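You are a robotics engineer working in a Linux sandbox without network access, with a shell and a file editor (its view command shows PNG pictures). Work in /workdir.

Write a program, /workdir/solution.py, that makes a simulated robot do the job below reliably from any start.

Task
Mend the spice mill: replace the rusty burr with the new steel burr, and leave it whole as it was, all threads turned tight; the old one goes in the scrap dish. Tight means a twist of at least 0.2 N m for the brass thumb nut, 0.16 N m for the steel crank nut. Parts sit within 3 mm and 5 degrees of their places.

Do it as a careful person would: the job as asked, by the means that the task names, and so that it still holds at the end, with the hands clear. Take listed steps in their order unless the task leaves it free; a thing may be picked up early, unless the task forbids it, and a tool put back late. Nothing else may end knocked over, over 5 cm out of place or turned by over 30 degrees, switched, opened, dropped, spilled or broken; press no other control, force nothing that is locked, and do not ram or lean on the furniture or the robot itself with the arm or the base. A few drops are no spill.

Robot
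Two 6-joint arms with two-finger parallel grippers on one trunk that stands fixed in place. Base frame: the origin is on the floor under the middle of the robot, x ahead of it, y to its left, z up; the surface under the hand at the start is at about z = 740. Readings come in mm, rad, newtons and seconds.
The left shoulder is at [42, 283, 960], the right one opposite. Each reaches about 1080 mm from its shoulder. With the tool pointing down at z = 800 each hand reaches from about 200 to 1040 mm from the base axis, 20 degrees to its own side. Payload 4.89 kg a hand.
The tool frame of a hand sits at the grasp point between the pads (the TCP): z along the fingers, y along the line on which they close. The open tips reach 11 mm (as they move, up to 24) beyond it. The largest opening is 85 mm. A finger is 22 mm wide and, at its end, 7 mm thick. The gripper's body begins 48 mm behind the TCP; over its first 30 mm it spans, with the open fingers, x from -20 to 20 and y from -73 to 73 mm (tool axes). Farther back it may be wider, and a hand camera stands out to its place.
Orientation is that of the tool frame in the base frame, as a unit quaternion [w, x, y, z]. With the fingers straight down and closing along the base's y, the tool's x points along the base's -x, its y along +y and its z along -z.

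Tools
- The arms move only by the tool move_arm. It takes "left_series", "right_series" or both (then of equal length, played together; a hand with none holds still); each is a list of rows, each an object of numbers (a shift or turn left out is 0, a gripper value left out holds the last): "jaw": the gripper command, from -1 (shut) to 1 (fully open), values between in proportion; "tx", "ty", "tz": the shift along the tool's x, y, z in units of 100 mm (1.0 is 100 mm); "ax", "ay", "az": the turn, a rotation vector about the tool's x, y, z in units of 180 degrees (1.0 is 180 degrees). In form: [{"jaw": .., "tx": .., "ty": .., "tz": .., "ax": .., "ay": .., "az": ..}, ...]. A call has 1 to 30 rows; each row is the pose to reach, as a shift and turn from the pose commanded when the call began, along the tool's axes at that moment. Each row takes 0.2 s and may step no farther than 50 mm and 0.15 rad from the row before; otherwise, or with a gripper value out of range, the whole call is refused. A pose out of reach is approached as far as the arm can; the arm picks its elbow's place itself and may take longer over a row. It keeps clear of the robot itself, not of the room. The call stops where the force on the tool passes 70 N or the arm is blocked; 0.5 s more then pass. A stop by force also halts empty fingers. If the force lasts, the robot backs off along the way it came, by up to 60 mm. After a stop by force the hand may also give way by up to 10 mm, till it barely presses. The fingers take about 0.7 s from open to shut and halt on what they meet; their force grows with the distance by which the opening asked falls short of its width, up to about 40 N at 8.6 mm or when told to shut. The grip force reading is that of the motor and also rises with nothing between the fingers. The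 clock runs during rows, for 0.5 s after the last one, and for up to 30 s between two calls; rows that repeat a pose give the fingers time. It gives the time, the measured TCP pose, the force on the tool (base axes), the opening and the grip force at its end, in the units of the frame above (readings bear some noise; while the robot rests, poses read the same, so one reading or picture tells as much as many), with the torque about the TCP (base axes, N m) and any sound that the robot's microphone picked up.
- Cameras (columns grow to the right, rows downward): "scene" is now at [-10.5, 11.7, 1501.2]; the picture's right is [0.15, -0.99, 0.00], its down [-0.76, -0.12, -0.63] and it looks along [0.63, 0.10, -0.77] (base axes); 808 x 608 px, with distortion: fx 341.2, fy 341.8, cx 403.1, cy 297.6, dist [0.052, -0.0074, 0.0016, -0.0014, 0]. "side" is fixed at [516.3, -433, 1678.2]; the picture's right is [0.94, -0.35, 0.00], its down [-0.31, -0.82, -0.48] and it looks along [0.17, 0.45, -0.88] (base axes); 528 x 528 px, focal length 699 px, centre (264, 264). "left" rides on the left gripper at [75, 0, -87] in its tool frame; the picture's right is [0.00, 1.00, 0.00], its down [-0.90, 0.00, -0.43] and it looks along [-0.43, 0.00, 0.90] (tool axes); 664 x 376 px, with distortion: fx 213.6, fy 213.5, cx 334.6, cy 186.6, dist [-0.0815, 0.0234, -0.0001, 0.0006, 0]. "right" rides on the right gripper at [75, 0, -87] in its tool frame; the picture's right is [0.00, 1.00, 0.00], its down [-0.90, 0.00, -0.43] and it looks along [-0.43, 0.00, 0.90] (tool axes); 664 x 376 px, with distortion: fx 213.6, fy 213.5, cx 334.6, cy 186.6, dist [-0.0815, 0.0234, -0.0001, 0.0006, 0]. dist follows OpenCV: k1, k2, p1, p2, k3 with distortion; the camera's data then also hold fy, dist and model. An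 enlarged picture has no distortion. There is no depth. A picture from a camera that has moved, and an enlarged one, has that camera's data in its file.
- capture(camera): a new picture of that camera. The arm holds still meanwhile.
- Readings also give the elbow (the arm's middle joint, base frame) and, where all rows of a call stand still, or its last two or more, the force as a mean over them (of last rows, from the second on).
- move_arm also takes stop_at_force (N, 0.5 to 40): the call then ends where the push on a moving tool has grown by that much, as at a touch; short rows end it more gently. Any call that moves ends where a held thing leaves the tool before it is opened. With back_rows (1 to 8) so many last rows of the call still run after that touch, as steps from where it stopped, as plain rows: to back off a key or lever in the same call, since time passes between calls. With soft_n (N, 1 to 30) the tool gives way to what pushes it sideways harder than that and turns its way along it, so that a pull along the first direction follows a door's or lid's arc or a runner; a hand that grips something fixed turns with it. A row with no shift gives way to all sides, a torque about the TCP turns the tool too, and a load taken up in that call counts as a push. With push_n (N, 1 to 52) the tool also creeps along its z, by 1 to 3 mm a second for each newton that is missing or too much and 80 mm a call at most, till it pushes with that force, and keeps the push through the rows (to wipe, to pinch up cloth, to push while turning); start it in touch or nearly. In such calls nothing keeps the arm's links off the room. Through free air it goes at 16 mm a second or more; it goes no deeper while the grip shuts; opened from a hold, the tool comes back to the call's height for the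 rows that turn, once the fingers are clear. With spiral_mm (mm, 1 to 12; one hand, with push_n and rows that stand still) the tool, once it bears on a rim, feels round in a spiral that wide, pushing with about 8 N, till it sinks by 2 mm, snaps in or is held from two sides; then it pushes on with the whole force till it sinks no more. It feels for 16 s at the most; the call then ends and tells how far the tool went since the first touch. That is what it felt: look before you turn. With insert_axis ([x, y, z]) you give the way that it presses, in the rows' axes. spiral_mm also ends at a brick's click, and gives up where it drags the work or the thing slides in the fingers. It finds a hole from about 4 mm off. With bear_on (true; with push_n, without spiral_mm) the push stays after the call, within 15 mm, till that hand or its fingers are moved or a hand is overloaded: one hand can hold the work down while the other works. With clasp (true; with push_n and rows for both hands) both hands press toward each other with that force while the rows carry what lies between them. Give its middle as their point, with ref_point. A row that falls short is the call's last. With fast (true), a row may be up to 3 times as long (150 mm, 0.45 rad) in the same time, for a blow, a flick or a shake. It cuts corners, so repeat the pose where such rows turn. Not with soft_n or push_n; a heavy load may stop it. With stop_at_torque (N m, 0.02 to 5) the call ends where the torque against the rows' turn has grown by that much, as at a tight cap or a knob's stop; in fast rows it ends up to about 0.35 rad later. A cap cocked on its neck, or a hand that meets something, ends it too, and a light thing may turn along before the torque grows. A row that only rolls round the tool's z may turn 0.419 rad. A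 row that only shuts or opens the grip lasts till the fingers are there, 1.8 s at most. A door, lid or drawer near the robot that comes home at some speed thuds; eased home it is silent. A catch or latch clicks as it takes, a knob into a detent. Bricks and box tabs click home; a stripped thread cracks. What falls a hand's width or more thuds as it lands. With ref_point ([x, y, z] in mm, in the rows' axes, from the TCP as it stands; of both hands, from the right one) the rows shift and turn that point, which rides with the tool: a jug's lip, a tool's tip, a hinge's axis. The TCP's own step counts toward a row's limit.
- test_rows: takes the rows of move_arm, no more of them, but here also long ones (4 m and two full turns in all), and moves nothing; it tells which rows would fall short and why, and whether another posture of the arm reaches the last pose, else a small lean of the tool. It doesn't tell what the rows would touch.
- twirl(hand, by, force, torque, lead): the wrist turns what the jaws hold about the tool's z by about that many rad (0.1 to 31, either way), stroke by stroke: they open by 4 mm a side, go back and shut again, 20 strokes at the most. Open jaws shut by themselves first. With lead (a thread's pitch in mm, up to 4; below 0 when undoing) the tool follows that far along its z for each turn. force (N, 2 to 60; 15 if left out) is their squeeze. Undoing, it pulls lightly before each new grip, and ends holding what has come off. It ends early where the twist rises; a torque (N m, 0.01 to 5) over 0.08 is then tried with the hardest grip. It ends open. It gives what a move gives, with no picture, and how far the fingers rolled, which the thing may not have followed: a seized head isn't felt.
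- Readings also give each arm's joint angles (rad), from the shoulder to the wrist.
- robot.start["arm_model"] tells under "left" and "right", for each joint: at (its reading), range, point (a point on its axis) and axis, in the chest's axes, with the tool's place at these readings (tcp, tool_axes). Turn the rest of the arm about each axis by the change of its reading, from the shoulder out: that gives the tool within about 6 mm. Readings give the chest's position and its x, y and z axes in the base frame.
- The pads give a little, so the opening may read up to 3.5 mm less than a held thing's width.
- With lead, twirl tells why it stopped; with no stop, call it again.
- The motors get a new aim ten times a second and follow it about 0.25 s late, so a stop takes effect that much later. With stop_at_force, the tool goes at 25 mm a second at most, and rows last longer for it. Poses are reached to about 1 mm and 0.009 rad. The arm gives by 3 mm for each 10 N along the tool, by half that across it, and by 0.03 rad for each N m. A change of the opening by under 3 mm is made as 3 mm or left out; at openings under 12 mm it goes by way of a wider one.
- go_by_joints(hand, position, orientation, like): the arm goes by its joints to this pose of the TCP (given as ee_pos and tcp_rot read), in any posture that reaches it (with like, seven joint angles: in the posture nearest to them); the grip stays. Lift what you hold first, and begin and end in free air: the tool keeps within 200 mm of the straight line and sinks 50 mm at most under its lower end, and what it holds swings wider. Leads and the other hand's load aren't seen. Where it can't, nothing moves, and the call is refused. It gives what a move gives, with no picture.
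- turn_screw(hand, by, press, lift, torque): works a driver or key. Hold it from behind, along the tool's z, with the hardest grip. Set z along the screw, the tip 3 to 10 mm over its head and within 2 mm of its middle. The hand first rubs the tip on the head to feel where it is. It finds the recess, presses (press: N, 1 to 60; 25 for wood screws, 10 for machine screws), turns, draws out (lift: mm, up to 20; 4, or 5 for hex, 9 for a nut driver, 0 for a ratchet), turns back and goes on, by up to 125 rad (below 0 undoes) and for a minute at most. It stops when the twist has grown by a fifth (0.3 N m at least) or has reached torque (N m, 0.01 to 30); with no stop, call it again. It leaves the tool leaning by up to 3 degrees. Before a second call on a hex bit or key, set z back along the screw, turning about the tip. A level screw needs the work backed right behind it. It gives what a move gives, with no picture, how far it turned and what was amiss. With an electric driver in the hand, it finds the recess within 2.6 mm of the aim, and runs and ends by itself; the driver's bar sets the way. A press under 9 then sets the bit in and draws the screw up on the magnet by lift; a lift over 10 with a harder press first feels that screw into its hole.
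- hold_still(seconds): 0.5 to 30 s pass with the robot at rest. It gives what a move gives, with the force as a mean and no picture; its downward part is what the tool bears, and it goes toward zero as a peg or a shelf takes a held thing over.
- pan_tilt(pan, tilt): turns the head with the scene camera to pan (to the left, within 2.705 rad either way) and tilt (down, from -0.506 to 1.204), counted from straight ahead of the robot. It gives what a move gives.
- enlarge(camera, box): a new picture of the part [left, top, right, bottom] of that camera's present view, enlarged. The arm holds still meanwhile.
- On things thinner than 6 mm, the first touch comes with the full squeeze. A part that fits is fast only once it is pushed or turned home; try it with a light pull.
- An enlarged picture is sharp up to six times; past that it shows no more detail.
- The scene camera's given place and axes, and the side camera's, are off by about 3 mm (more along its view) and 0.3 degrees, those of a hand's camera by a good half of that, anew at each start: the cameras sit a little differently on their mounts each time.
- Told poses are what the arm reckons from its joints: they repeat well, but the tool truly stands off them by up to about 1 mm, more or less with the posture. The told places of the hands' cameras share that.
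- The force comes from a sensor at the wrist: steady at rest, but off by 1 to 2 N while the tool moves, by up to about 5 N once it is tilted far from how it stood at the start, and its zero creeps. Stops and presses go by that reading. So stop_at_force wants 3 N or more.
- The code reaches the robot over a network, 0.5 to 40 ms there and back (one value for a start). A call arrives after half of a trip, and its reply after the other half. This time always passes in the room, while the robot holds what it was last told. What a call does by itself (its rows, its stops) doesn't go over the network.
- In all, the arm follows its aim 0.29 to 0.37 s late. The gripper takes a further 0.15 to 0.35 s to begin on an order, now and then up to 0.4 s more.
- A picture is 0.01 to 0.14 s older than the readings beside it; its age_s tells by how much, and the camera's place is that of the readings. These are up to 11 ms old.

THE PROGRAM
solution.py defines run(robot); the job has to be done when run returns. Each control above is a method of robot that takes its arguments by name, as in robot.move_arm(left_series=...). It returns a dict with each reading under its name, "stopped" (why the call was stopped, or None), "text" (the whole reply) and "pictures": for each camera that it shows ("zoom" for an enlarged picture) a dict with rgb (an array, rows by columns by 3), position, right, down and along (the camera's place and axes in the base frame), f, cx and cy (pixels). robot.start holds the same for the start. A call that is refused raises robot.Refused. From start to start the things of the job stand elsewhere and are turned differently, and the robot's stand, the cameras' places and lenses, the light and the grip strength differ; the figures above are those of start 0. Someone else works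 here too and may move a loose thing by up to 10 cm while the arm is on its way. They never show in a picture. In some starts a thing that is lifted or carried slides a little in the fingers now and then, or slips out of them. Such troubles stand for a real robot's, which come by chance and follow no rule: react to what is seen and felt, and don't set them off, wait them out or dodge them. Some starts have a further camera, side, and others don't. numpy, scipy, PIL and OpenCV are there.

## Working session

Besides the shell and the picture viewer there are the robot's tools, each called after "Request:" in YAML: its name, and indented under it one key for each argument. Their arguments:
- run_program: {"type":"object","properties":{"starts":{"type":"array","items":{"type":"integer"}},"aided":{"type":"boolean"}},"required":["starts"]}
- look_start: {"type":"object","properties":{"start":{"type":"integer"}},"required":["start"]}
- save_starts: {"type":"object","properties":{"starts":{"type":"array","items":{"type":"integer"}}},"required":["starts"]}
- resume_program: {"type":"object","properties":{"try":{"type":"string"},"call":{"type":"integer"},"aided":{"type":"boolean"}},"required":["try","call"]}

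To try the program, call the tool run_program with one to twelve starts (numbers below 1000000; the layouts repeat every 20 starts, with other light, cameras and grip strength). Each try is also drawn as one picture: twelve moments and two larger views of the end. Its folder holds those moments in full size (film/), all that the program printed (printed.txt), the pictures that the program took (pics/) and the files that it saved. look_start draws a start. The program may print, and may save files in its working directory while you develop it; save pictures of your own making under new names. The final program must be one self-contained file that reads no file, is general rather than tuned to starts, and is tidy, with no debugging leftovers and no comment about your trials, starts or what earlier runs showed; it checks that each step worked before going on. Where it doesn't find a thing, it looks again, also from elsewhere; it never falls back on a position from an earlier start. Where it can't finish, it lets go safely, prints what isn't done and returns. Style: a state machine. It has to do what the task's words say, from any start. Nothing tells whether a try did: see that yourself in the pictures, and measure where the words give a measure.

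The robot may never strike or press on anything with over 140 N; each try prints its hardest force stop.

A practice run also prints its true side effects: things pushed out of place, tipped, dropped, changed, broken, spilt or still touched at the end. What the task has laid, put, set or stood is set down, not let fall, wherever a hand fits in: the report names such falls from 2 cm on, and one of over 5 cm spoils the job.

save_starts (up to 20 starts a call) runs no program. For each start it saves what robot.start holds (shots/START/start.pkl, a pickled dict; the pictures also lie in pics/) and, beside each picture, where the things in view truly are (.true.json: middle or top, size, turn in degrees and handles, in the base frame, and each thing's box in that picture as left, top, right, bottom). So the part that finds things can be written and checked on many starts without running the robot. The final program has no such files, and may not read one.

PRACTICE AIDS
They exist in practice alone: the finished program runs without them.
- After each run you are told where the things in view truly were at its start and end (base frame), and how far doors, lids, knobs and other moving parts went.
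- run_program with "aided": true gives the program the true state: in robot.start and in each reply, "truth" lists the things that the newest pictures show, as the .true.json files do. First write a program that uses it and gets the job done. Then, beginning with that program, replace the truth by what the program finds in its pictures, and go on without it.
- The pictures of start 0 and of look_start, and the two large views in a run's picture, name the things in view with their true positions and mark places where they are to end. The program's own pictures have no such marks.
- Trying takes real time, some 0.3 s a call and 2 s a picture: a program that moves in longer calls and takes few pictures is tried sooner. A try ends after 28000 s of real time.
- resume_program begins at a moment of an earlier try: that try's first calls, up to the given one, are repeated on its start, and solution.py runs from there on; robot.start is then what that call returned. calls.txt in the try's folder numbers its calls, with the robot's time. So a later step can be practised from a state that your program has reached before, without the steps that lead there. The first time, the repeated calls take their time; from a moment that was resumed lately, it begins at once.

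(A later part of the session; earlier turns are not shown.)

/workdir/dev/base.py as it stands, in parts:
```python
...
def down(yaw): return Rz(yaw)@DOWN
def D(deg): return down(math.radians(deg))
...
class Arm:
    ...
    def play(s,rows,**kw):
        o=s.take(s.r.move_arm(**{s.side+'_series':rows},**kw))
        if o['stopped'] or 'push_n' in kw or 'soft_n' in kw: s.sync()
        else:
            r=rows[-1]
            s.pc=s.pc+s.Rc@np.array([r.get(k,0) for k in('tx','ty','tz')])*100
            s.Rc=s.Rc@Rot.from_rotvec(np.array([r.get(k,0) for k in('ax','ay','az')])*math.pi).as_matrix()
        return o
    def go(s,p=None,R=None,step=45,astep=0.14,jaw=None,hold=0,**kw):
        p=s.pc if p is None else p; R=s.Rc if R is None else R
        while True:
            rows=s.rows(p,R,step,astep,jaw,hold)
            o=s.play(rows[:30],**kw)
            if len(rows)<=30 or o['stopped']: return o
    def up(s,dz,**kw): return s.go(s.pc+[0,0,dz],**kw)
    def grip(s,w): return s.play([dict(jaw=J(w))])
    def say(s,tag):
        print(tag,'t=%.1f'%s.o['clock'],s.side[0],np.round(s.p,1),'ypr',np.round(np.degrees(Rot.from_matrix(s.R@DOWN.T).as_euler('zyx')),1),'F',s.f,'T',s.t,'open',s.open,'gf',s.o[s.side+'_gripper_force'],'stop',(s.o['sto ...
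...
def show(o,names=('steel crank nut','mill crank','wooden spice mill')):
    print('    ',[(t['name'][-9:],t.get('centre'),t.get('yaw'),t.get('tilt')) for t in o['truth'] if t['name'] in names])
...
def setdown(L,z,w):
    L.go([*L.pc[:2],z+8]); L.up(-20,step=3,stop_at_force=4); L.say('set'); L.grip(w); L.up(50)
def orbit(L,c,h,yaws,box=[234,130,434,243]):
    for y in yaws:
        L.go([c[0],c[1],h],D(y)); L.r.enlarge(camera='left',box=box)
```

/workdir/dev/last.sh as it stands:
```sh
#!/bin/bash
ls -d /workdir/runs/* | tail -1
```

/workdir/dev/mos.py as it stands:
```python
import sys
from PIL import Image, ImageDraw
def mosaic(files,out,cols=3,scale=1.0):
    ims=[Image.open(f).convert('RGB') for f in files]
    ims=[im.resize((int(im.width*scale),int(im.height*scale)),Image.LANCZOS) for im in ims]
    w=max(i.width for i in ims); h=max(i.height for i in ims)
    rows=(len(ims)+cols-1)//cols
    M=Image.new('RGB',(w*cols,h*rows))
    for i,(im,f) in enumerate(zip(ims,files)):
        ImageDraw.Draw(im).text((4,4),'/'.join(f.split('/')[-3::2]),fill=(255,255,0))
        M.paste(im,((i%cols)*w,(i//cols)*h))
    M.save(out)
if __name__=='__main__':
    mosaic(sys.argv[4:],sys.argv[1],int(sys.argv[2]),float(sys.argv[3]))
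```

```bash
cd /workdir; R=$(dev/last.sh); tail -1 $R/calls.txt; cut -c1-300 $R/printed.txt | head -8; python3 dev/mos.py view/m.png 3 0.7 $(ls $R/pics/*zoom.png | tail -n +2)
```

```text
175 519.0 s enlarge
set t=412.9 l [440.6 280.  765.8] ypr [0.3 0.  0.2] F [ 0.4 -0.1  0.6] T [-0.02 -0.01  0.02] open 25.7 gf 39.9 stop stopped in row 7 (left hand): the force on the tool changed by as much as was asked; the c
     [('pice mill', [526.0, 78.0, 836.0], -109.0, 0), ('teel burr', [571.0, 326.0, 778.0], -26.0, 0), ('er hopper', [526.0, 78.0, 873.0], -64.0, 0), ('thumb nut', [440.0, 280.0, 748.0], -49.0, 0), ('thumb nut', [562.0, 5.0, 853.0], -109.0, 0), ('usty burr', [526.0, 78.0, 880.0], -154.0, 0)]
over t=425.8 l [560.9   4.8 871.6] ypr [-64.1   0.1  -0.2] F [-0.2 -0.2  0.4] T [ 0.03 -0.03  0.02] open 36.3 gf 0.1 stop 
over t=429.8 l [560.8   4.6 871.6] ypr [-110.     0.1    0.1] F [ 0.  -0.3  0.4] T [ 0.04 -0.01  0.02] open 36.3 gf 0.1 stop 
off 7 t=495.5 l [560.7   4.7 883.1] ypr [121.3  -0.1  -0.3] F [ 0.2 -0.1  0.2] T [0.03 0.   0.  ] open 25.4 gf 40.0 stop 
     [('pice mill', [525.0, 78.0, 836.0], -109.0, 0), ('teel burr', [571.0, 326.0, 778.0], -26.0, 0), ('er hopper', [526.0, 78.0, 873.0], -64.0, 0), ('thumb nut', [440.0, 280.0, 748.0], -49.0, 0), ('thumb nut', [561.0, 5.0, 864.0], 20.0, 1), ('usty burr', [526.0, 78.0, 880.0], -154.0, 0)]
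set t=504.6 l [ 518.4 -130.5  767.2] ypr [ 0.  0. -0.] F [0.5 0.3 1.1] T [-0.04  0.08  0.02] open 25.4 gf 39.7 stop stopped in row 6 (left hand): the force on the tool changed by as much as was asked; the c
     [('pice mill', [525.0, 78.0, 836.0], -109.0, 0), ('teel burr', [571.0, 326.0, 778.0], -26.0, 0), ('er hopper', [526.0, 78.0, 873.0], -64.0, 0), ('thumb nut', [440.0, 280.0, 748.0], -49.0, 0), ('thumb nut', [518.0, -130.0, 748.0], -102.0, 0), ('usty burr', [526.0, 78.0, 880.0], -154.0, 0)]
```

View /workdir/view/m.png

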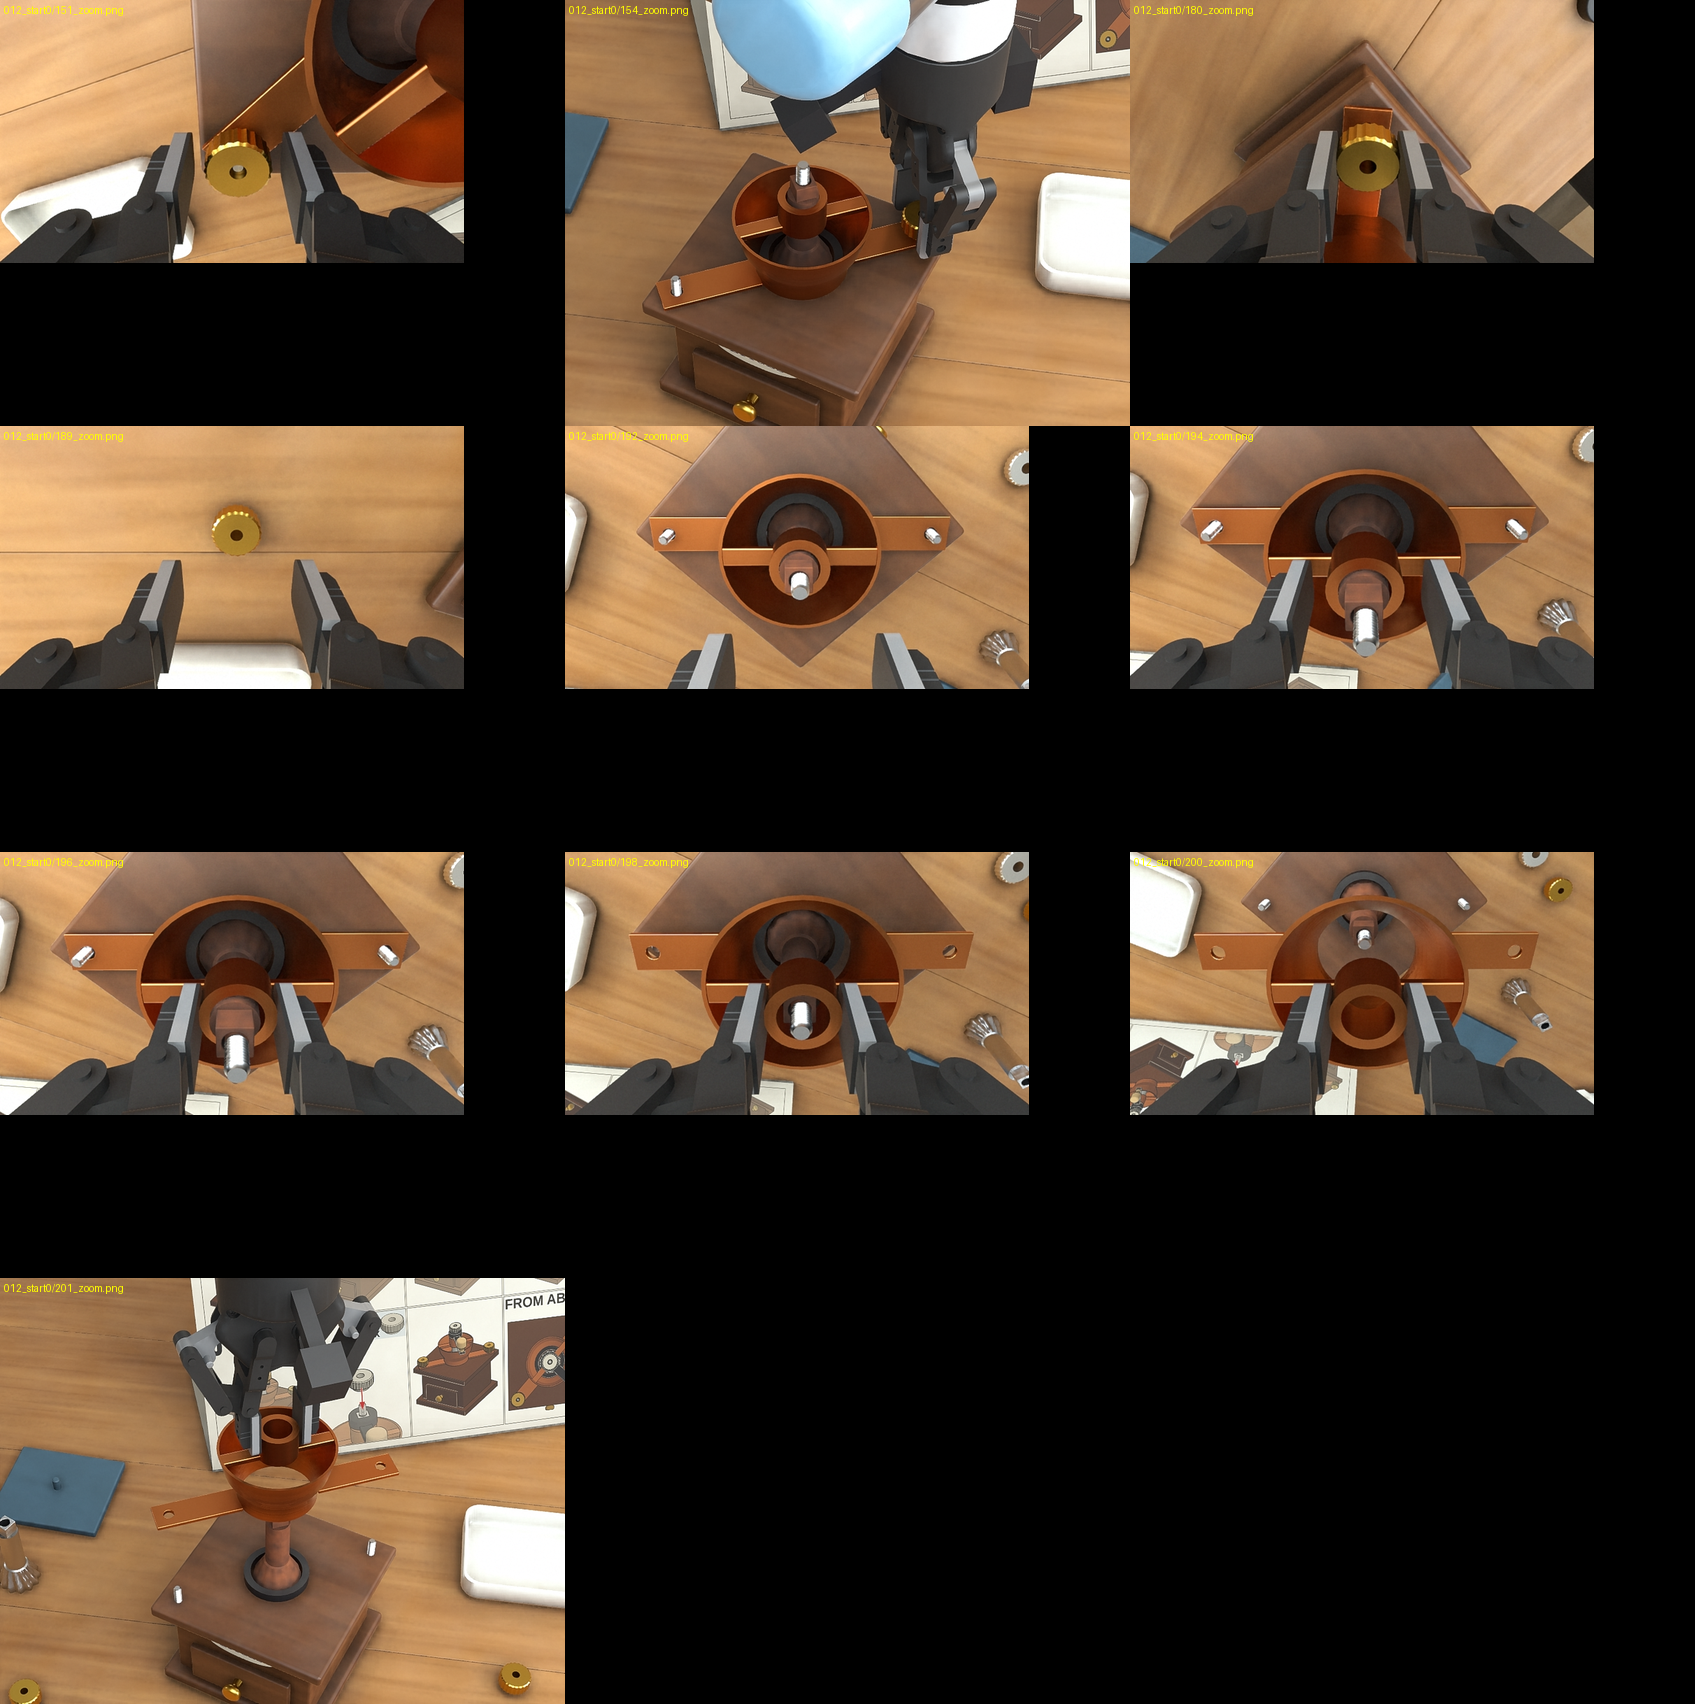

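```bash
cd /workdir; cat dev/base.py > solution.py; cat >> solution.py <<'E'
def run(robot):
    L=Arm(robot,'left'); Rr=Arm(robot,'right')
    z=lambda: robot.enlarge(camera='left',box=[184,120,484,290])
    N=('wooden spice mill','copper hopper','rusty burr','steel burr')
    L.go([470,450,1012],D(0)); setdown(L,813,45); show(z(),N)
    L.up(60)
    W=[204,100,464,247]
    orbit(L,[470,450],880,[0,90,-90],W)
    L.up(130); L.go([403,-121,1010],D(0))
    orbit(L,[403,-121],860,[0,90,-90]); L.go(R=D(0))
    L.up(150)
    orbit(L,[526,78],990,[-64,116,26],W)
    L.go([526,78,916],D(26),jaw=36); z(); L.grip(0); L.say('rusty'); z()
    L.up(100,step=4,stop_at_force=8); L.say('lift'); show(z(),N)
    L.go([657,-152,1000],D(0)); setdown(L,818,40); show(z(),N); L.up(150)
    orbit(L,[526,78],1000,[-64,116,26],W)
    L.go([571,326,1000],D(26))
    orbit(L,[571,326],880,[-64,116,26],[274,130,394,198])
    L.go([571,326,814],D(-26),jaw=36); z(); L.grip(0); L.say('new'); show(z(),N)
    L.up(200); show(z(),N)
    L.go([526,78,1014],D(26)); show(z(),N); robot.enlarge(camera='left',box=[279,150,389,260])
E
```

```text
(no output)
```

Request:
resume_program:
  try: "012_start0"
  call: 174
  aided: true

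```text
start 0: the program ran to its end; ended at 614 s after 64 calls; force stops 0; side effects: none; picture: runs/013_start0/film.png
truly, at the start (base frame, mm): wooden spice mill middle [527.0, 77.0, 836.0], turned -109.0 degrees; steel burr middle [571.0, 326.0, 778.0], turned -26.0 degrees; copper hopper middle [527.0, 77.0, 873.0], turned -64.0 degrees; mill crank middle [492.0, 61.0, 925.0], turned -154.0 degrees; brass thumb nut middle [491.0, 151.0, 853.0], turned -109.0 degrees; brass thumb nut middle [562.0, 3.0, 853.0], turned -109.0 degrees; steel crank nut middle [527.0, 77.0, 927.0], turned -109.0 degrees; rusty burr middle [527.0, 77.0, 880.0], turned -154.0 degrees; spice scrap top [657.0, -152.0, 744.0], turned -90.0 degrees; spice mill drawer middle [504.0, 85.0, 774.0], slid to 0.0 (shut 0.0, open 70.0); spare part board middle [684.0, 320.0, 750.0], turned -94.0 degrees
truly, at the end (base frame, mm): wooden spice mill middle [525.0, 78.0, 836.0], turned -109.0 degrees; steel burr middle [571.0, 326.0, 778.0], turned -26.0 degrees; copper hopper middle [468.0, 449.0, 771.0], turned -90.0 degrees; mill crank middle [403.0, -121.0, 758.0], turned 180.0 degrees; brass thumb nut middle [440.0, 279.0, 748.0], turned -49.0 degrees; brass thumb nut middle [519.0, -130.0, 748.0], turned -103.0 degrees; steel crank nut middle [421.0, 230.0, 747.0], turned 15.0 degrees; rusty burr middle [657.0, -152.0, 782.0], turned 179.0 degrees; spice scrap top [657.0, -152.0, 744.0], turned -90.0 degrees; striped t-shirt middle [724.0, 626.0, 771.0], its own corners (two of the hem, then the upper outer ends) [[758.0, 598.0, 742.0], [700.0, 609.0, 741.0], [638.0, 594.0, 741.0], [772.0, 663.0, 741.0]], the middle of its top edge [660.0, 645.0, 759.0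], 20% lying open
truly, parts that move: spice mill drawer slides from 0 (shut) to 70 (open) mm: 0 at the start, 0 to 0 on the way, 0 at the end
set t=524.3 l [469.7 449.3 819. ] ypr [ 0.1  0.  -0. ] F [ 0.8 -0.2 -1.2] T [0.06 0.04 0.  ] open 30.0 gf 39.9 stop stopped in row 3 (left hand): the force on the tool changed by as much as was asked; the c
     [('pice mill', [525.0, 78.0, 836.0], -109.0, 0), ('teel burr', [571.0, 326.0, 778.0], -26.0, 0), ('er hopper', [468.0, 449.0, 771.0], -90.0, 0), ('usty burr', [526.0, 78.0, 880.0], -154.0, 0)]
rusty t=571.2 l [525.7  77.8 917.5] ypr [26.1 -0.2  0.1] F [ 0.1 -0.1  1. ] T [ 0.   -0.03  0.02] open 18.7 gf 40.3 stop 
lift t=576.9 l [ 525.4   78.4 1017.4] ypr [26.1 -0.2  0.1] F [-0.1  0.3 -1.3] T [-0.02 -0.03  0.01] open 18.7 gf 39.7 stop 
     [('pice mill', [525.0, 78.0, 836.0], -109.0, 0), ('teel burr', [571.0, 326.0, 778.0], -26.0, 0), ('er hopper', [468.0, 449.0, 771.0], -90.0, 0), ('usty burr', [525.0, 78.0, 980.0], -154.0, 0)]
set t=582.8 l [ 656.7 -151.5  819.4] ypr [-0.2  0.  -0.3] F [ 0.6  0.1 -1.5] T [0.01 0.05 0.02] open 18.7 gf 40.0 stop stopped in row 5 (left hand): the force on the tool changed by as much as was asked; the c
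     [('pice mill', [525.0, 78.0, 836.0], -109.0, 0), ('teel burr', [571.0, 326.0, 778.0], -26.0, 0), ('er hopper', [468.0, 449.0, 771.0], -90.0, 0), ('usty burr', [657.0, -152.0, 782.0], 179.0, 0)]
new t=610.3 l [569.5 321.2 880. ] ypr [-171.7    0.2    0.9] F [ 0.3 -0.1  0.6] T [0.01 0.03 0.03] open 0.0 gf 28.7 stop 
     [('pice mill', [525.0, 78.0, 836.0], -109.0, 0), ('teel burr', [571.0, 326.0, 778.0], -26.0, 0), ('er hopper', [468.0, 449.0, 771.0], -90.0, 0), ('usty burr', [657.0, -152.0, 782.0], 179.0, 0)]
     [('pice mill', [525.0, 78.0, 836.0], -109.0, 0), ('teel burr', [571.0, 326.0, 778.0], -26.0, 0), ('er hopper', [468.0, 449.0, 771.0], -90.0, 0), ('usty burr', [657.0, -152.0, 782.0], 179.0, 0)]
     [('pice mill', [525.0, 78.0, 836.0], -109.0, 0), ('teel burr', [571.0, 326.0, 778.0], -26.0, 0), ('er hopper', [468.0, 449.0, 771.0], -90.0, 0), ('usty burr', [657.0, -152.0, 782.0], 179.0, 0)]
```

```bash
cd /workdir; R=$(dev/last.sh); tail -1 $R/calls.txt; cut -c1-250 $R/printed.txt | head -8; python3 dev/mos.py view/m.png 4 0.7 $(ls $R/pics/*zoom.png | tail -n +2)
```

```text
238 614.1 s enlarge
set t=524.3 l [469.7 449.3 819. ] ypr [ 0.1  0.  -0. ] F [ 0.8 -0.2 -1.2] T [0.06 0.04 0.  ] open 30.0 gf 39.9 stop stopped in row 3 (left hand): the force on the tool changed by as much as was asked; the c
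     [('pice mill', [525.0, 78.0, 836.0], -109.0, 0), ('teel burr', [571.0, 326.0, 778.0], -26.0, 0), ('er hopper', [468.0, 449.0, 771.0], -90.0, 0), ('usty burr', [526.0, 78.0, 880.0], -154.0, 0)]
rusty t=571.2 l [525.7  77.8 917.5] ypr [26.1 -0.2  0.1] F [ 0.1 -0.1  1. ] T [ 0.   -0.03  0.02] open 18.7 gf 40.3 stop 
lift t=576.9 l [ 525.4   78.4 1017.4] ypr [26.1 -0.2  0.1] F [-0.1  0.3 -1.3] T [-0.02 -0.03  0.01] open 18.7 gf 39.7 stop 
     [('pice mill', [525.0, 78.0, 836.0], -109.0, 0), ('teel burr', [571.0, 326.0, 778.0], -26.0, 0), ('er hopper', [468.0, 449.0, 771.0], -90.0, 0), ('usty burr', [525.0, 78.0, 980.0], -154.0, 0)]
set t=582.8 l [ 656.7 -151.5  819.4] ypr [-0.2  0.  -0.3] F [ 0.6  0.1 -1.5] T [0.01 0.05 0.02] open 18.7 gf 40.0 stop stopped in row 5 (left hand): the force on the tool changed by as much as was asked; the c
     [('pice mill', [525.0, 78.0, 836.0], -109.0, 0), ('teel burr', [571.0, 326.0, 778.0], -26.0, 0), ('er hopper', [468.0, 449.0, 771.0], -90.0, 0), ('usty burr', [657.0, -152.0, 782.0], 179.0, 0)]
new t=610.3 l [569.5 321.2 880. ] ypr [-171.7    0.2    0.9] F [ 0.3 -0.1  0.6] T [0.01 0.03 0.03] open 0.0 gf 28.7 stop 
```

View /workdir/view/m.png

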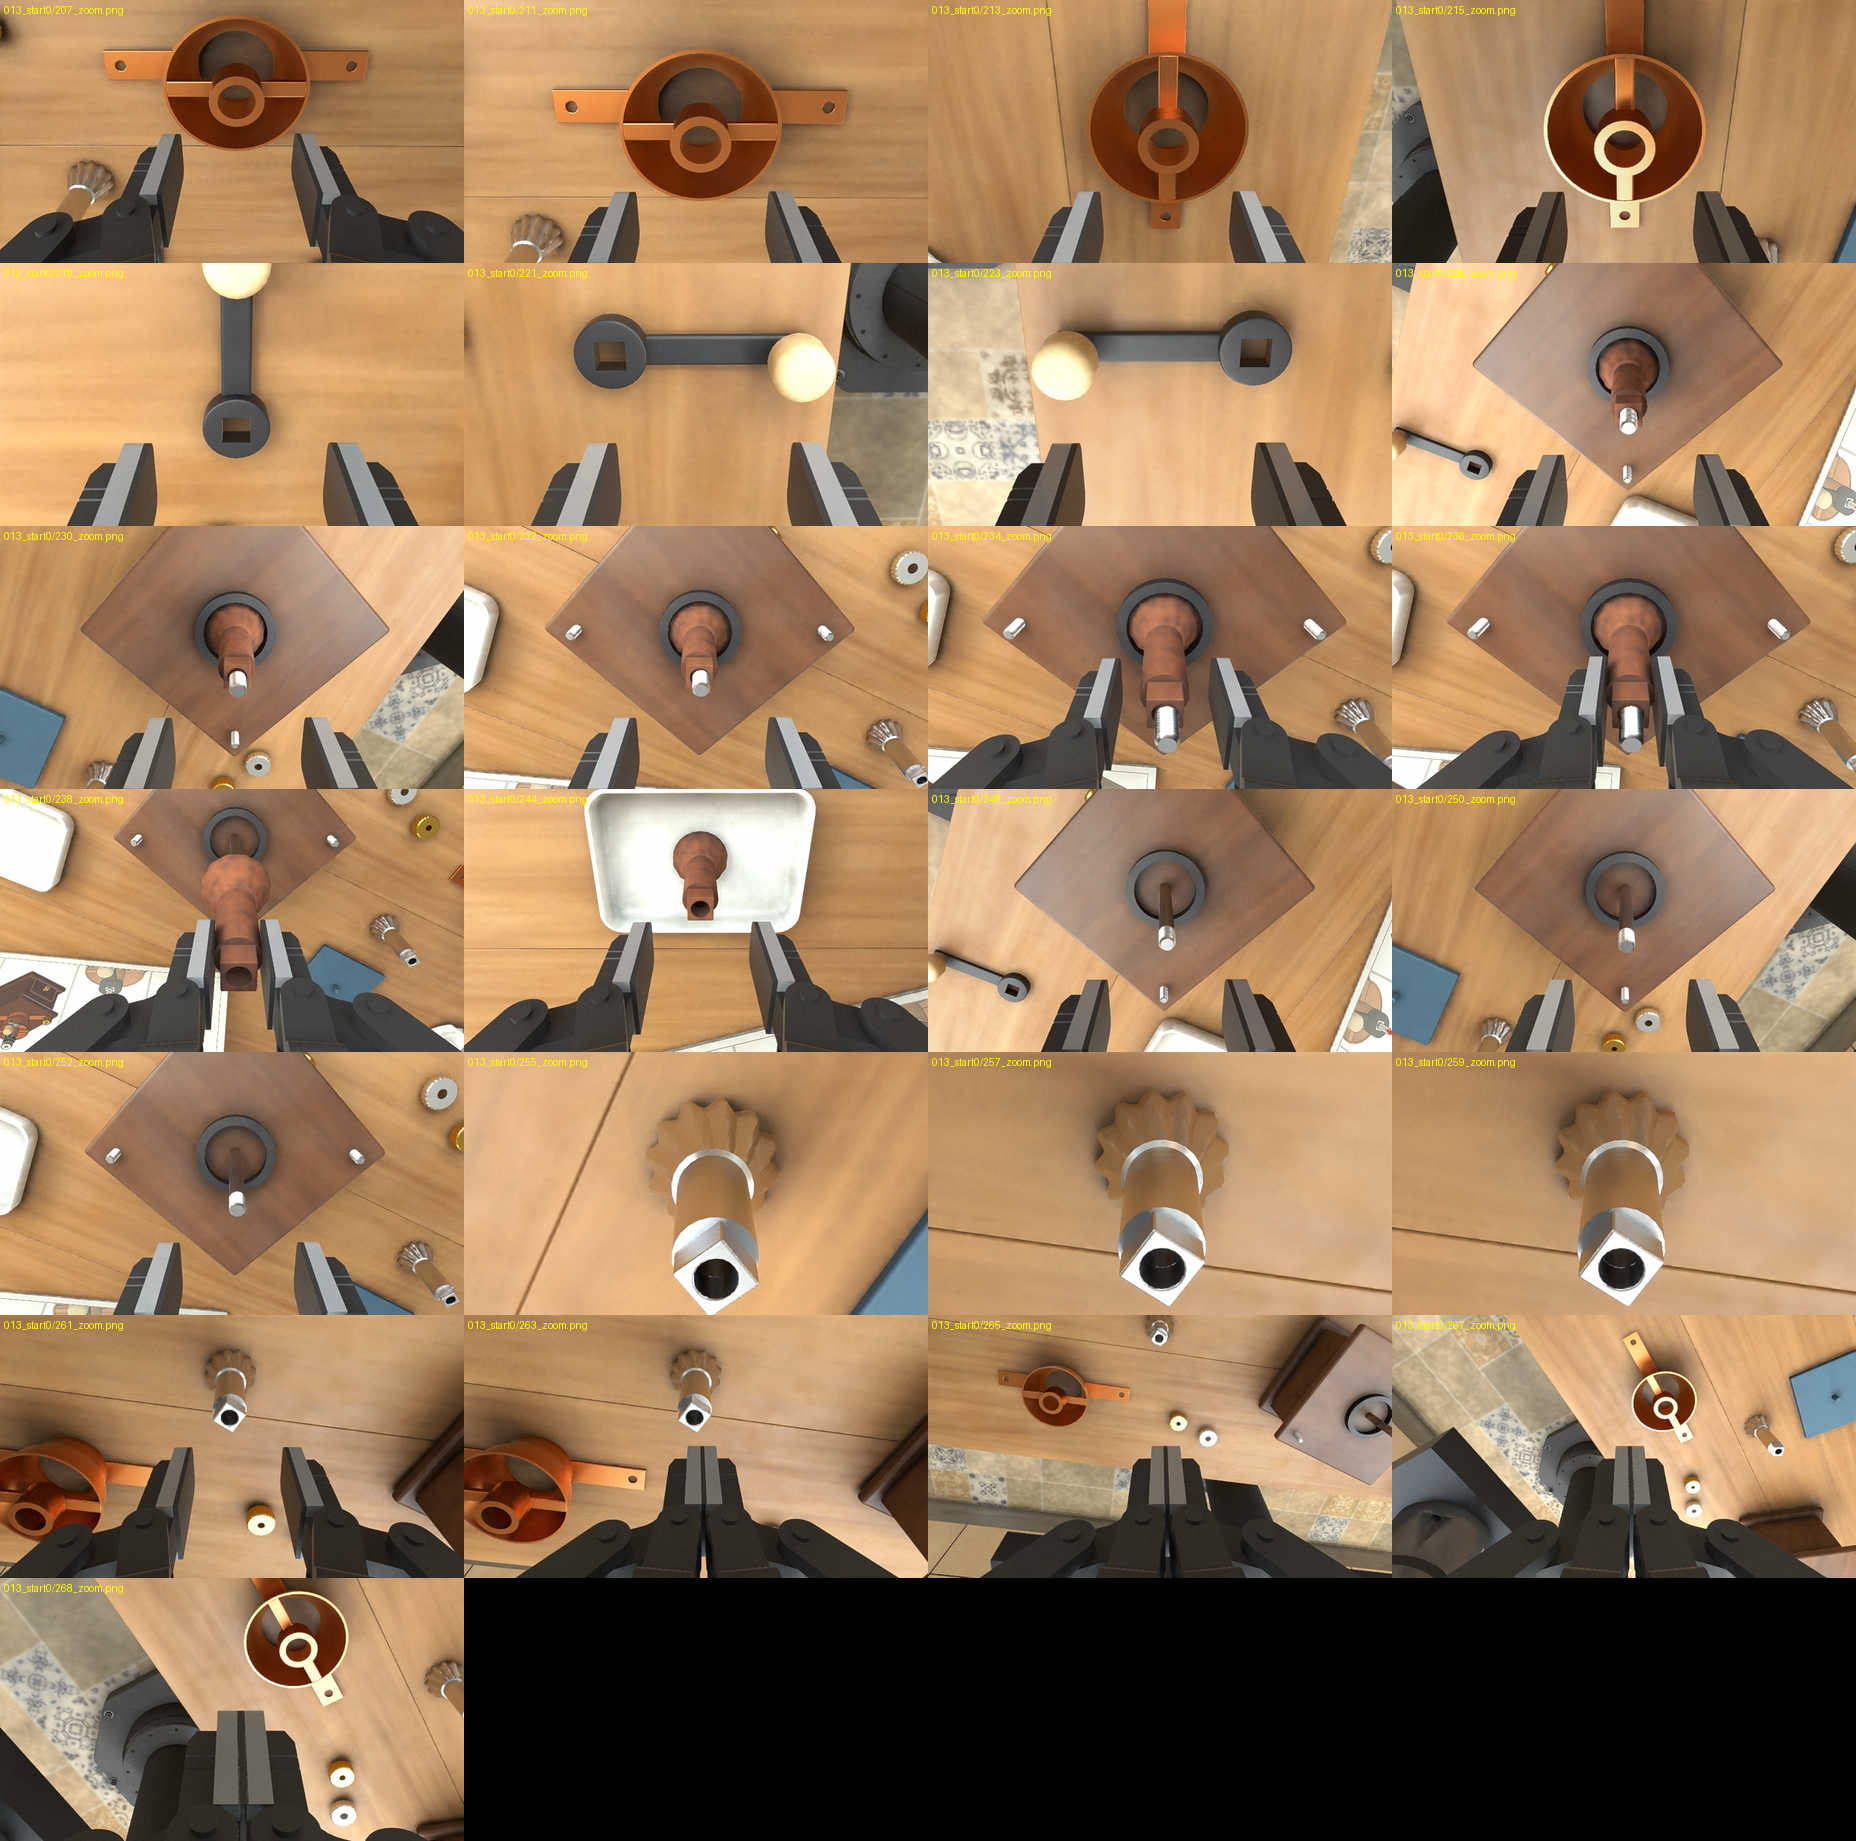

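```bash
cd /workdir
cat > dev/vis.py <<'E'
import math, json, pickle, glob
import numpy as np, cv2
from scipy.spatial.transform import Rotation as Rot
from scipy.optimize import least_squares
from PIL import Image
np.set_printoptions(suppress=True,linewidth=200,precision=2)
def load(path):
    d=json.load(open(path.replace('.png','.json'))); d['rgb']=np.array(Image.open(path).convert('RGB')); return d
class V:
    def __init__(s,pic):
        s.pic=pic; s.pos0=np.array(pic['position'],float); s.ax0=np.array([pic['right'],pic['down'],pic['along']],float)
        s.L=cv2.GaussianBlur(np.log(pic['rgb'].astype(np.float32)+25),(0,0),0.8); s.fix(np.zeros(6))
    def fix(s,m):
        s.pos=s.pos0+s.ax0.T@m[:3]; s.ax=Rot.from_rotvec(m[3:]/200).as_matrix()@s.ax0
    def pr(s,P):
        q=(P-s.pos)@s.ax.T; return q[...,:2]/q[...,2:]*s.pic['f']+[s.pic['cx'],s.pic['cy']]
    def back(s,uv,z):
        d=np.array([(uv[0]-s.pic['cx'])/s.pic['f'],(uv[1]-s.pic['cy'])/s.pic['f'],1])@s.ax
        return s.pos+d*(z-s.pos[2])/d[2]
    def snap(s,P,T,rng):
        uv=s.pr(P); t=s.pr(P+T*0.1)-uv; t/=np.linalg.norm(t,axis=1,keepdims=True); n=t[:,::-1]*[1,-1]
        k=np.arange(-rng-1,rng+1.01,0.5)
        pr=0
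        for o in(-1,0,1):
            xy=(uv[:,None]+n[:,None]*k[None,:,None]+o*t[:,None]).astype(np.float32)
            pr=pr+cv2.remap(s.L,xy[...,0],xy[...,1],cv2.INTER_LINEAR,borderMode=cv2.BORDER_REPLICATE)/3
        g=np.linalg.norm(pr[:,2:]-pr[:,:-2],axis=2); k=k[1:-1]
        pk=(g[:,1:-1]>=g[:,2:])&(g[:,1:-1]>=g[:,:-2])
        sc=pk*np.minimum(g[:,1:-1],0.15)*np.exp(-0.5*(k[1:-1]/rng*1.3)**2); i=sc.argmax(1)+1; r=np.arange(len(P))
        a,b,c=g[r,i-1],g[r,i],g[r,i+1]; off=k[i]+0.25*(a-c)/np.minimum(a-2*b+c,-1e-9)
        h,w=s.L.shape[:2]
        ok=(sc.max(1)>0.015)&(uv[:,0]>3)&(uv[:,1]>3)&(uv[:,0]<w-4)&(uv[:,1]<h-4)
        return uv+n*np.where(ok,off,0)[:,None],n,ok*np.minimum(b/0.1,1)
def circ(r,z,c=(0,0),n=60):
    a=np.arange(n)*2*np.pi/n
    return np.c_[c[0]+r*np.cos(a),c[1]+r*np.sin(a),np.full(n,z)],np.c_[-np.sin(a),np.cos(a),0*a]
def seg(a,b,n=20):
    a=np.array(a,float);b=np.array(b,float); t=(np.arange(n)+.5)/n
    return a+t[:,None]*(b-a),np.tile((b-a)/np.linalg.norm(b-a),(n,1))
def sq(h,z,n=15,k=1.0):
    return cat([seg((h,-h*k,z),(h,h*k,z),n),seg((-h,-h*k,z),(-h,h*k,z),n),seg((-h*k,h,z),(h*k,h,z),n),seg((-h*k,-h,z),(h*k,-h,z),n)])
def cat(l): return np.vstack([a for a,b in l]),np.vstack([b for a,b in l])
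def put(e,x,y,z,yaw):
    R=Rot.from_euler('z',yaw,degrees=True).as_matrix(); return e[0]@R.T+[x,y,z],e[1]@R.T
def solve(par,free,groups,rngs=(8,6,4,3,2,2)):
    """groups: list of (views, fn(par)->edges)"""
    par=dict(par); p0=np.array([par[k] for k in free])
    def setp(x):
        par.update(zip(free,x)); m=np.array([par.get('m%d'%i,0) for i in range(6)])
        for vs,_ in groups:
            for v in vs: v.fix(m)
    x=p0.copy()
    for rng in rngs:
        setp(x); M=[[v.snap(*fn(par),rng) for v in vs] for vs,fn in groups]
        def res(x):
            setp(x); out=[(x-p0)*0.05]
            for (vs,fn),ms in zip(groups,M):
                P=fn(par)[0]
                for v,(uv,n,w) in zip(vs,ms): out.append(((v.pr(P)-uv)*n).sum(1)*w)
            return np.concatenate(out)
        r=least_squares(res,x,loss='cauchy',f_scale=max(0.4,rng/5)); x=r.x
    setp(x); print({k:round(float(par[k]),2) for k in free},'med',np.median(np.abs(r.fun[r.fun!=0])).round(2))
    return par
def draw(par,groups,out,cols=3,scale=1.0,crop=None):
    ims=[]
    for vs,fn in groups:
        for v in vs:
            im=cv2.resize(v.pic['rgb'],None,fx=scale,fy=scale,interpolation=cv2.INTER_CUBIC)
            for u in v.pr(fn(par)[0]): cv2.circle(im,tuple(int(round(a*16)) for a in ((u+.5)*scale-.5)),14,(0,255,0),-1,cv2.LINE_AA,4)
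            if crop: im=im[:,int(crop[0]*scale):int(crop[1]*scale)]
            ims.append(im)
    while len(ims)%cols: ims.append(ims[0]*0)
    Image.fromarray(np.vstack([np.hstack(ims[i:i+cols]) for i in range(0,len(ims),cols)])).save(out)
E
cat > dev/m1.py <<'E'
import sys; sys.path.insert(0,'dev')
from vis import *
Z=lambda *ns,run='013':[V(load(f'runs/{run}_start0/pics/{n:03d}_zoom.png')) for n in ns]
v=Z(252)[0]; s=1/0.7
def B(v,u,w,z,ox,oy): return v.back(((u-ox)*s,(w-oy)*s),z)
print('ring',B(v,197,1153,848,0,1052),B(v,205,1153,848,0,1052),B(v,275,1153,848,0,1052),'spindle',B(v,237,1210,933,0,1052),'stud',B(v,110,1158,857,0,1052),B(v,360,1159,857,0,1052))
v=Z(211)[0]
for u,w,z in((620,125,783),(782,125,783),(670,144,803),(731,144,803),(681,144,803),(571,106,743),(828,106,743),(553,90,743),(555,122,743),(640,124,783),(640,140,783)): print(B(v,u,w,z,464,0))
v=Z(221)[0]
for u,w,z in((574,354,755),(646,354,755),(594,341,755),(626,370,755),(700,335,750),(700,364,750),(768,368,768),(835,368,768)): print(B(v,u,w,z,464,263))
E
python3 dev/m1.py
```

```text
ring [535.32  54.87 848.  ] [532.95  59.71 848.  ] [512.18 102.11 848.  ] spindle [524.73  78.68 933.  ] stud [560.45   4.85 857.  ] [489.21 151.86 857.  ]
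[464.96 408.13 783.  ]
[464.97 494.9  783.  ]
[467.32 436.2  803.  ]
[467.32 466.04 803.  ]
[467.32 441.58 803.  ]
[467.15 369.08 743.  ]
[467.17 532.7  743.  ]
[456.76 359.38 743.  ]
[477.96 357.08 743.  ]
[464.39 418.88 783.  ]
[473.68 418.25 783.  ]
[ 455.44 -123.73  755.  ]
[ 424.8  -123.62  755.  ]
[ 446.39 -129.5   755.  ]
[ 433.79 -116.31  755.  ]
[ 401.77 -130.36  750.  ]
[ 401.78 -117.02  750.  ]
[ 374.5  -122.25  768.  ]
[ 347.49 -122.16  768.  ]
```

```bash
cd /workdir; cat > dev/m2.py <<'E'
import sys; sys.path.insert(0,'dev')
from vis import *
Z=lambda *ns,run='013':[V(load(f'runs/{run}_start0/pics/{n:03d}_zoom.png')) for n in ns]
bare=Z(248,250,252)+Z(226,230,232)
def mill(p):
    e=[put(sq(p['h'],p['zt'],k=.85),0,0,0,45),circ(p['ro'],p['zr']),circ(p['ri'],p['zr']),circ(p['rs'],p['zs'],n=16),circ(p['rt'],p['zst'],(0,p['d']),10),circ(p['rt'],p['zst'],(0,-p['d']),10)]
    return put(cat(e),p['x'],p['y'],0,p['yaw'])
par=dict(x=525,y=78.4,yaw=26,h=74,zt=841,ro=26,ri=21,zr=848,rs=3.2,zs=933,rt=2.3,zst=857,d=82,**{'m%d'%i:0 for i in range(6)})
def hop(p):
    e=[circ(p['Ro'],p['Zr']),circ(p['Ri'],p['Zr']),circ(p['To'],p['Zt'],n=40),circ(p['Ti'],p['Zt'],n=30),circ(p['Hr'],p['Zb'],(0,82),12),circ(p['Hr'],p['Zb'],(0,-82),12)]
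    for s in(1,-1):
        e+=[seg((p['w'],s*48,p['Zb']),(p['w'],s*90,p['Zb']),10),seg((-p['w'],s*48,p['Zb']),(-p['w'],s*90,p['Zb']),10),seg((-9,s*p['l'],p['Zb']),(9,s*p['l'],p['Zb']),5)]
        e+=[seg((p['bw'],s*18,p['Zbr']),(p['bw'],s*38,p['Zbr']),8),seg((-p['bw'],s*18,p['Zbr']),(-p['bw'],s*38,p['Zbr']),8)]
    return put(cat(e),p['hx'],p['hy'],0,p['hyaw'])
par.update(hx=468,hy=449.5,hyaw=0,Ro=43.5,Ri=41.5,Zr=780,To=15,Ti=9.8,Zt=803,Hr=4,Zb=743,w=11,l=93,bw=4.5,Zbr=780)
def crank(p):
    e=[circ(p['cr'],p['cz'],n=40),sq(p['cs'],p['cz'],6,.8),seg((-18,p['cw'],p['caz']),(-62,p['cw'],p['caz'])),seg((-18,-p['cw'],p['caz']),(-62,-p['cw'],p['caz']))]
    return put(cat(e),p['cx'],p['cy'],0,p['cyaw'])
par.update(cx=440.3,cy=-121.5,cyaw=0,cr=15.3,cz=755,cs=6.8,cw=6.8,caz=745)
def burr(p):
    return put(cat([circ(p['bh'],p['bz'],n=24),sq(p['bs'],p['bz'],6,.8),circ(p['br'],p['bz2'],n=40),circ(p['br2'],p['bz3'],n=40)]),p['bx'],p['by'],0,p['byaw'])
par.update(bx=571,by=326,byaw=-26,bh=4.6,bz=817,bs=6.4,br=9.3,bz2=805,br2=11,bz3=763)
G=[(bare,mill),(Z(207,211,213,215),hop),(Z(219,221,223),crank)]
M=['m%d'%i for i in range(6)]
par=solve(par,['x','y','yaw','hx','hy','hyaw','cx','cy','cyaw','Zr','caz','Zbr','zr','zst']+M[:3],G)
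G.append((Z(255,257,261),burr))
par=solve(par,['bx','by','byaw'],G[3:],(16,12,8,4))
par=solve(par,[k for k in par],G,(5,4,3,2,2))
json.dump(par,open('dev/par.json','w'))
draw(par,[(bare[1:3],mill),(G[1][0][1:3],hop),(G[2][0][:2],crank),(G[3][0][:2],burr)],'view/m.png',4,1.0,(110,560))
E
python3 dev/m2.py
```

```text
Traceback (most recent call last):
  File "/workdir/dev/m2.py", line 4, in <module>
    bare=Z(248,250,252)+Z(226,230,232)
                        ~^^^^^^^^^^^^^
  File "/workdir/dev/m2.py", line 3, in <lambda>
    Z=lambda *ns,run='013':[V(load(f'runs/{run}_start0/pics/{n:03d}_zoom.png')) for n in ns]
                              ~~~~^^^^^^^^^^^^^^^^^^^^^^^^^^^^^^^^^^^^^^^^^^^^
  File "/workdir/dev/vis.py", line 8, in load
    d=json.load(open(path.replace('.png','.json'))); d['rgb']=np.array(Image.open(path).convert('RGB')); return d
                ~~~~^^^^^^^^^^^^^^^^^^^^^^^^^^^^^^
FileNotFoundError: [Errno 2] No such file or directory: 'runs/013_start0/pics/226_zoom.json'
```

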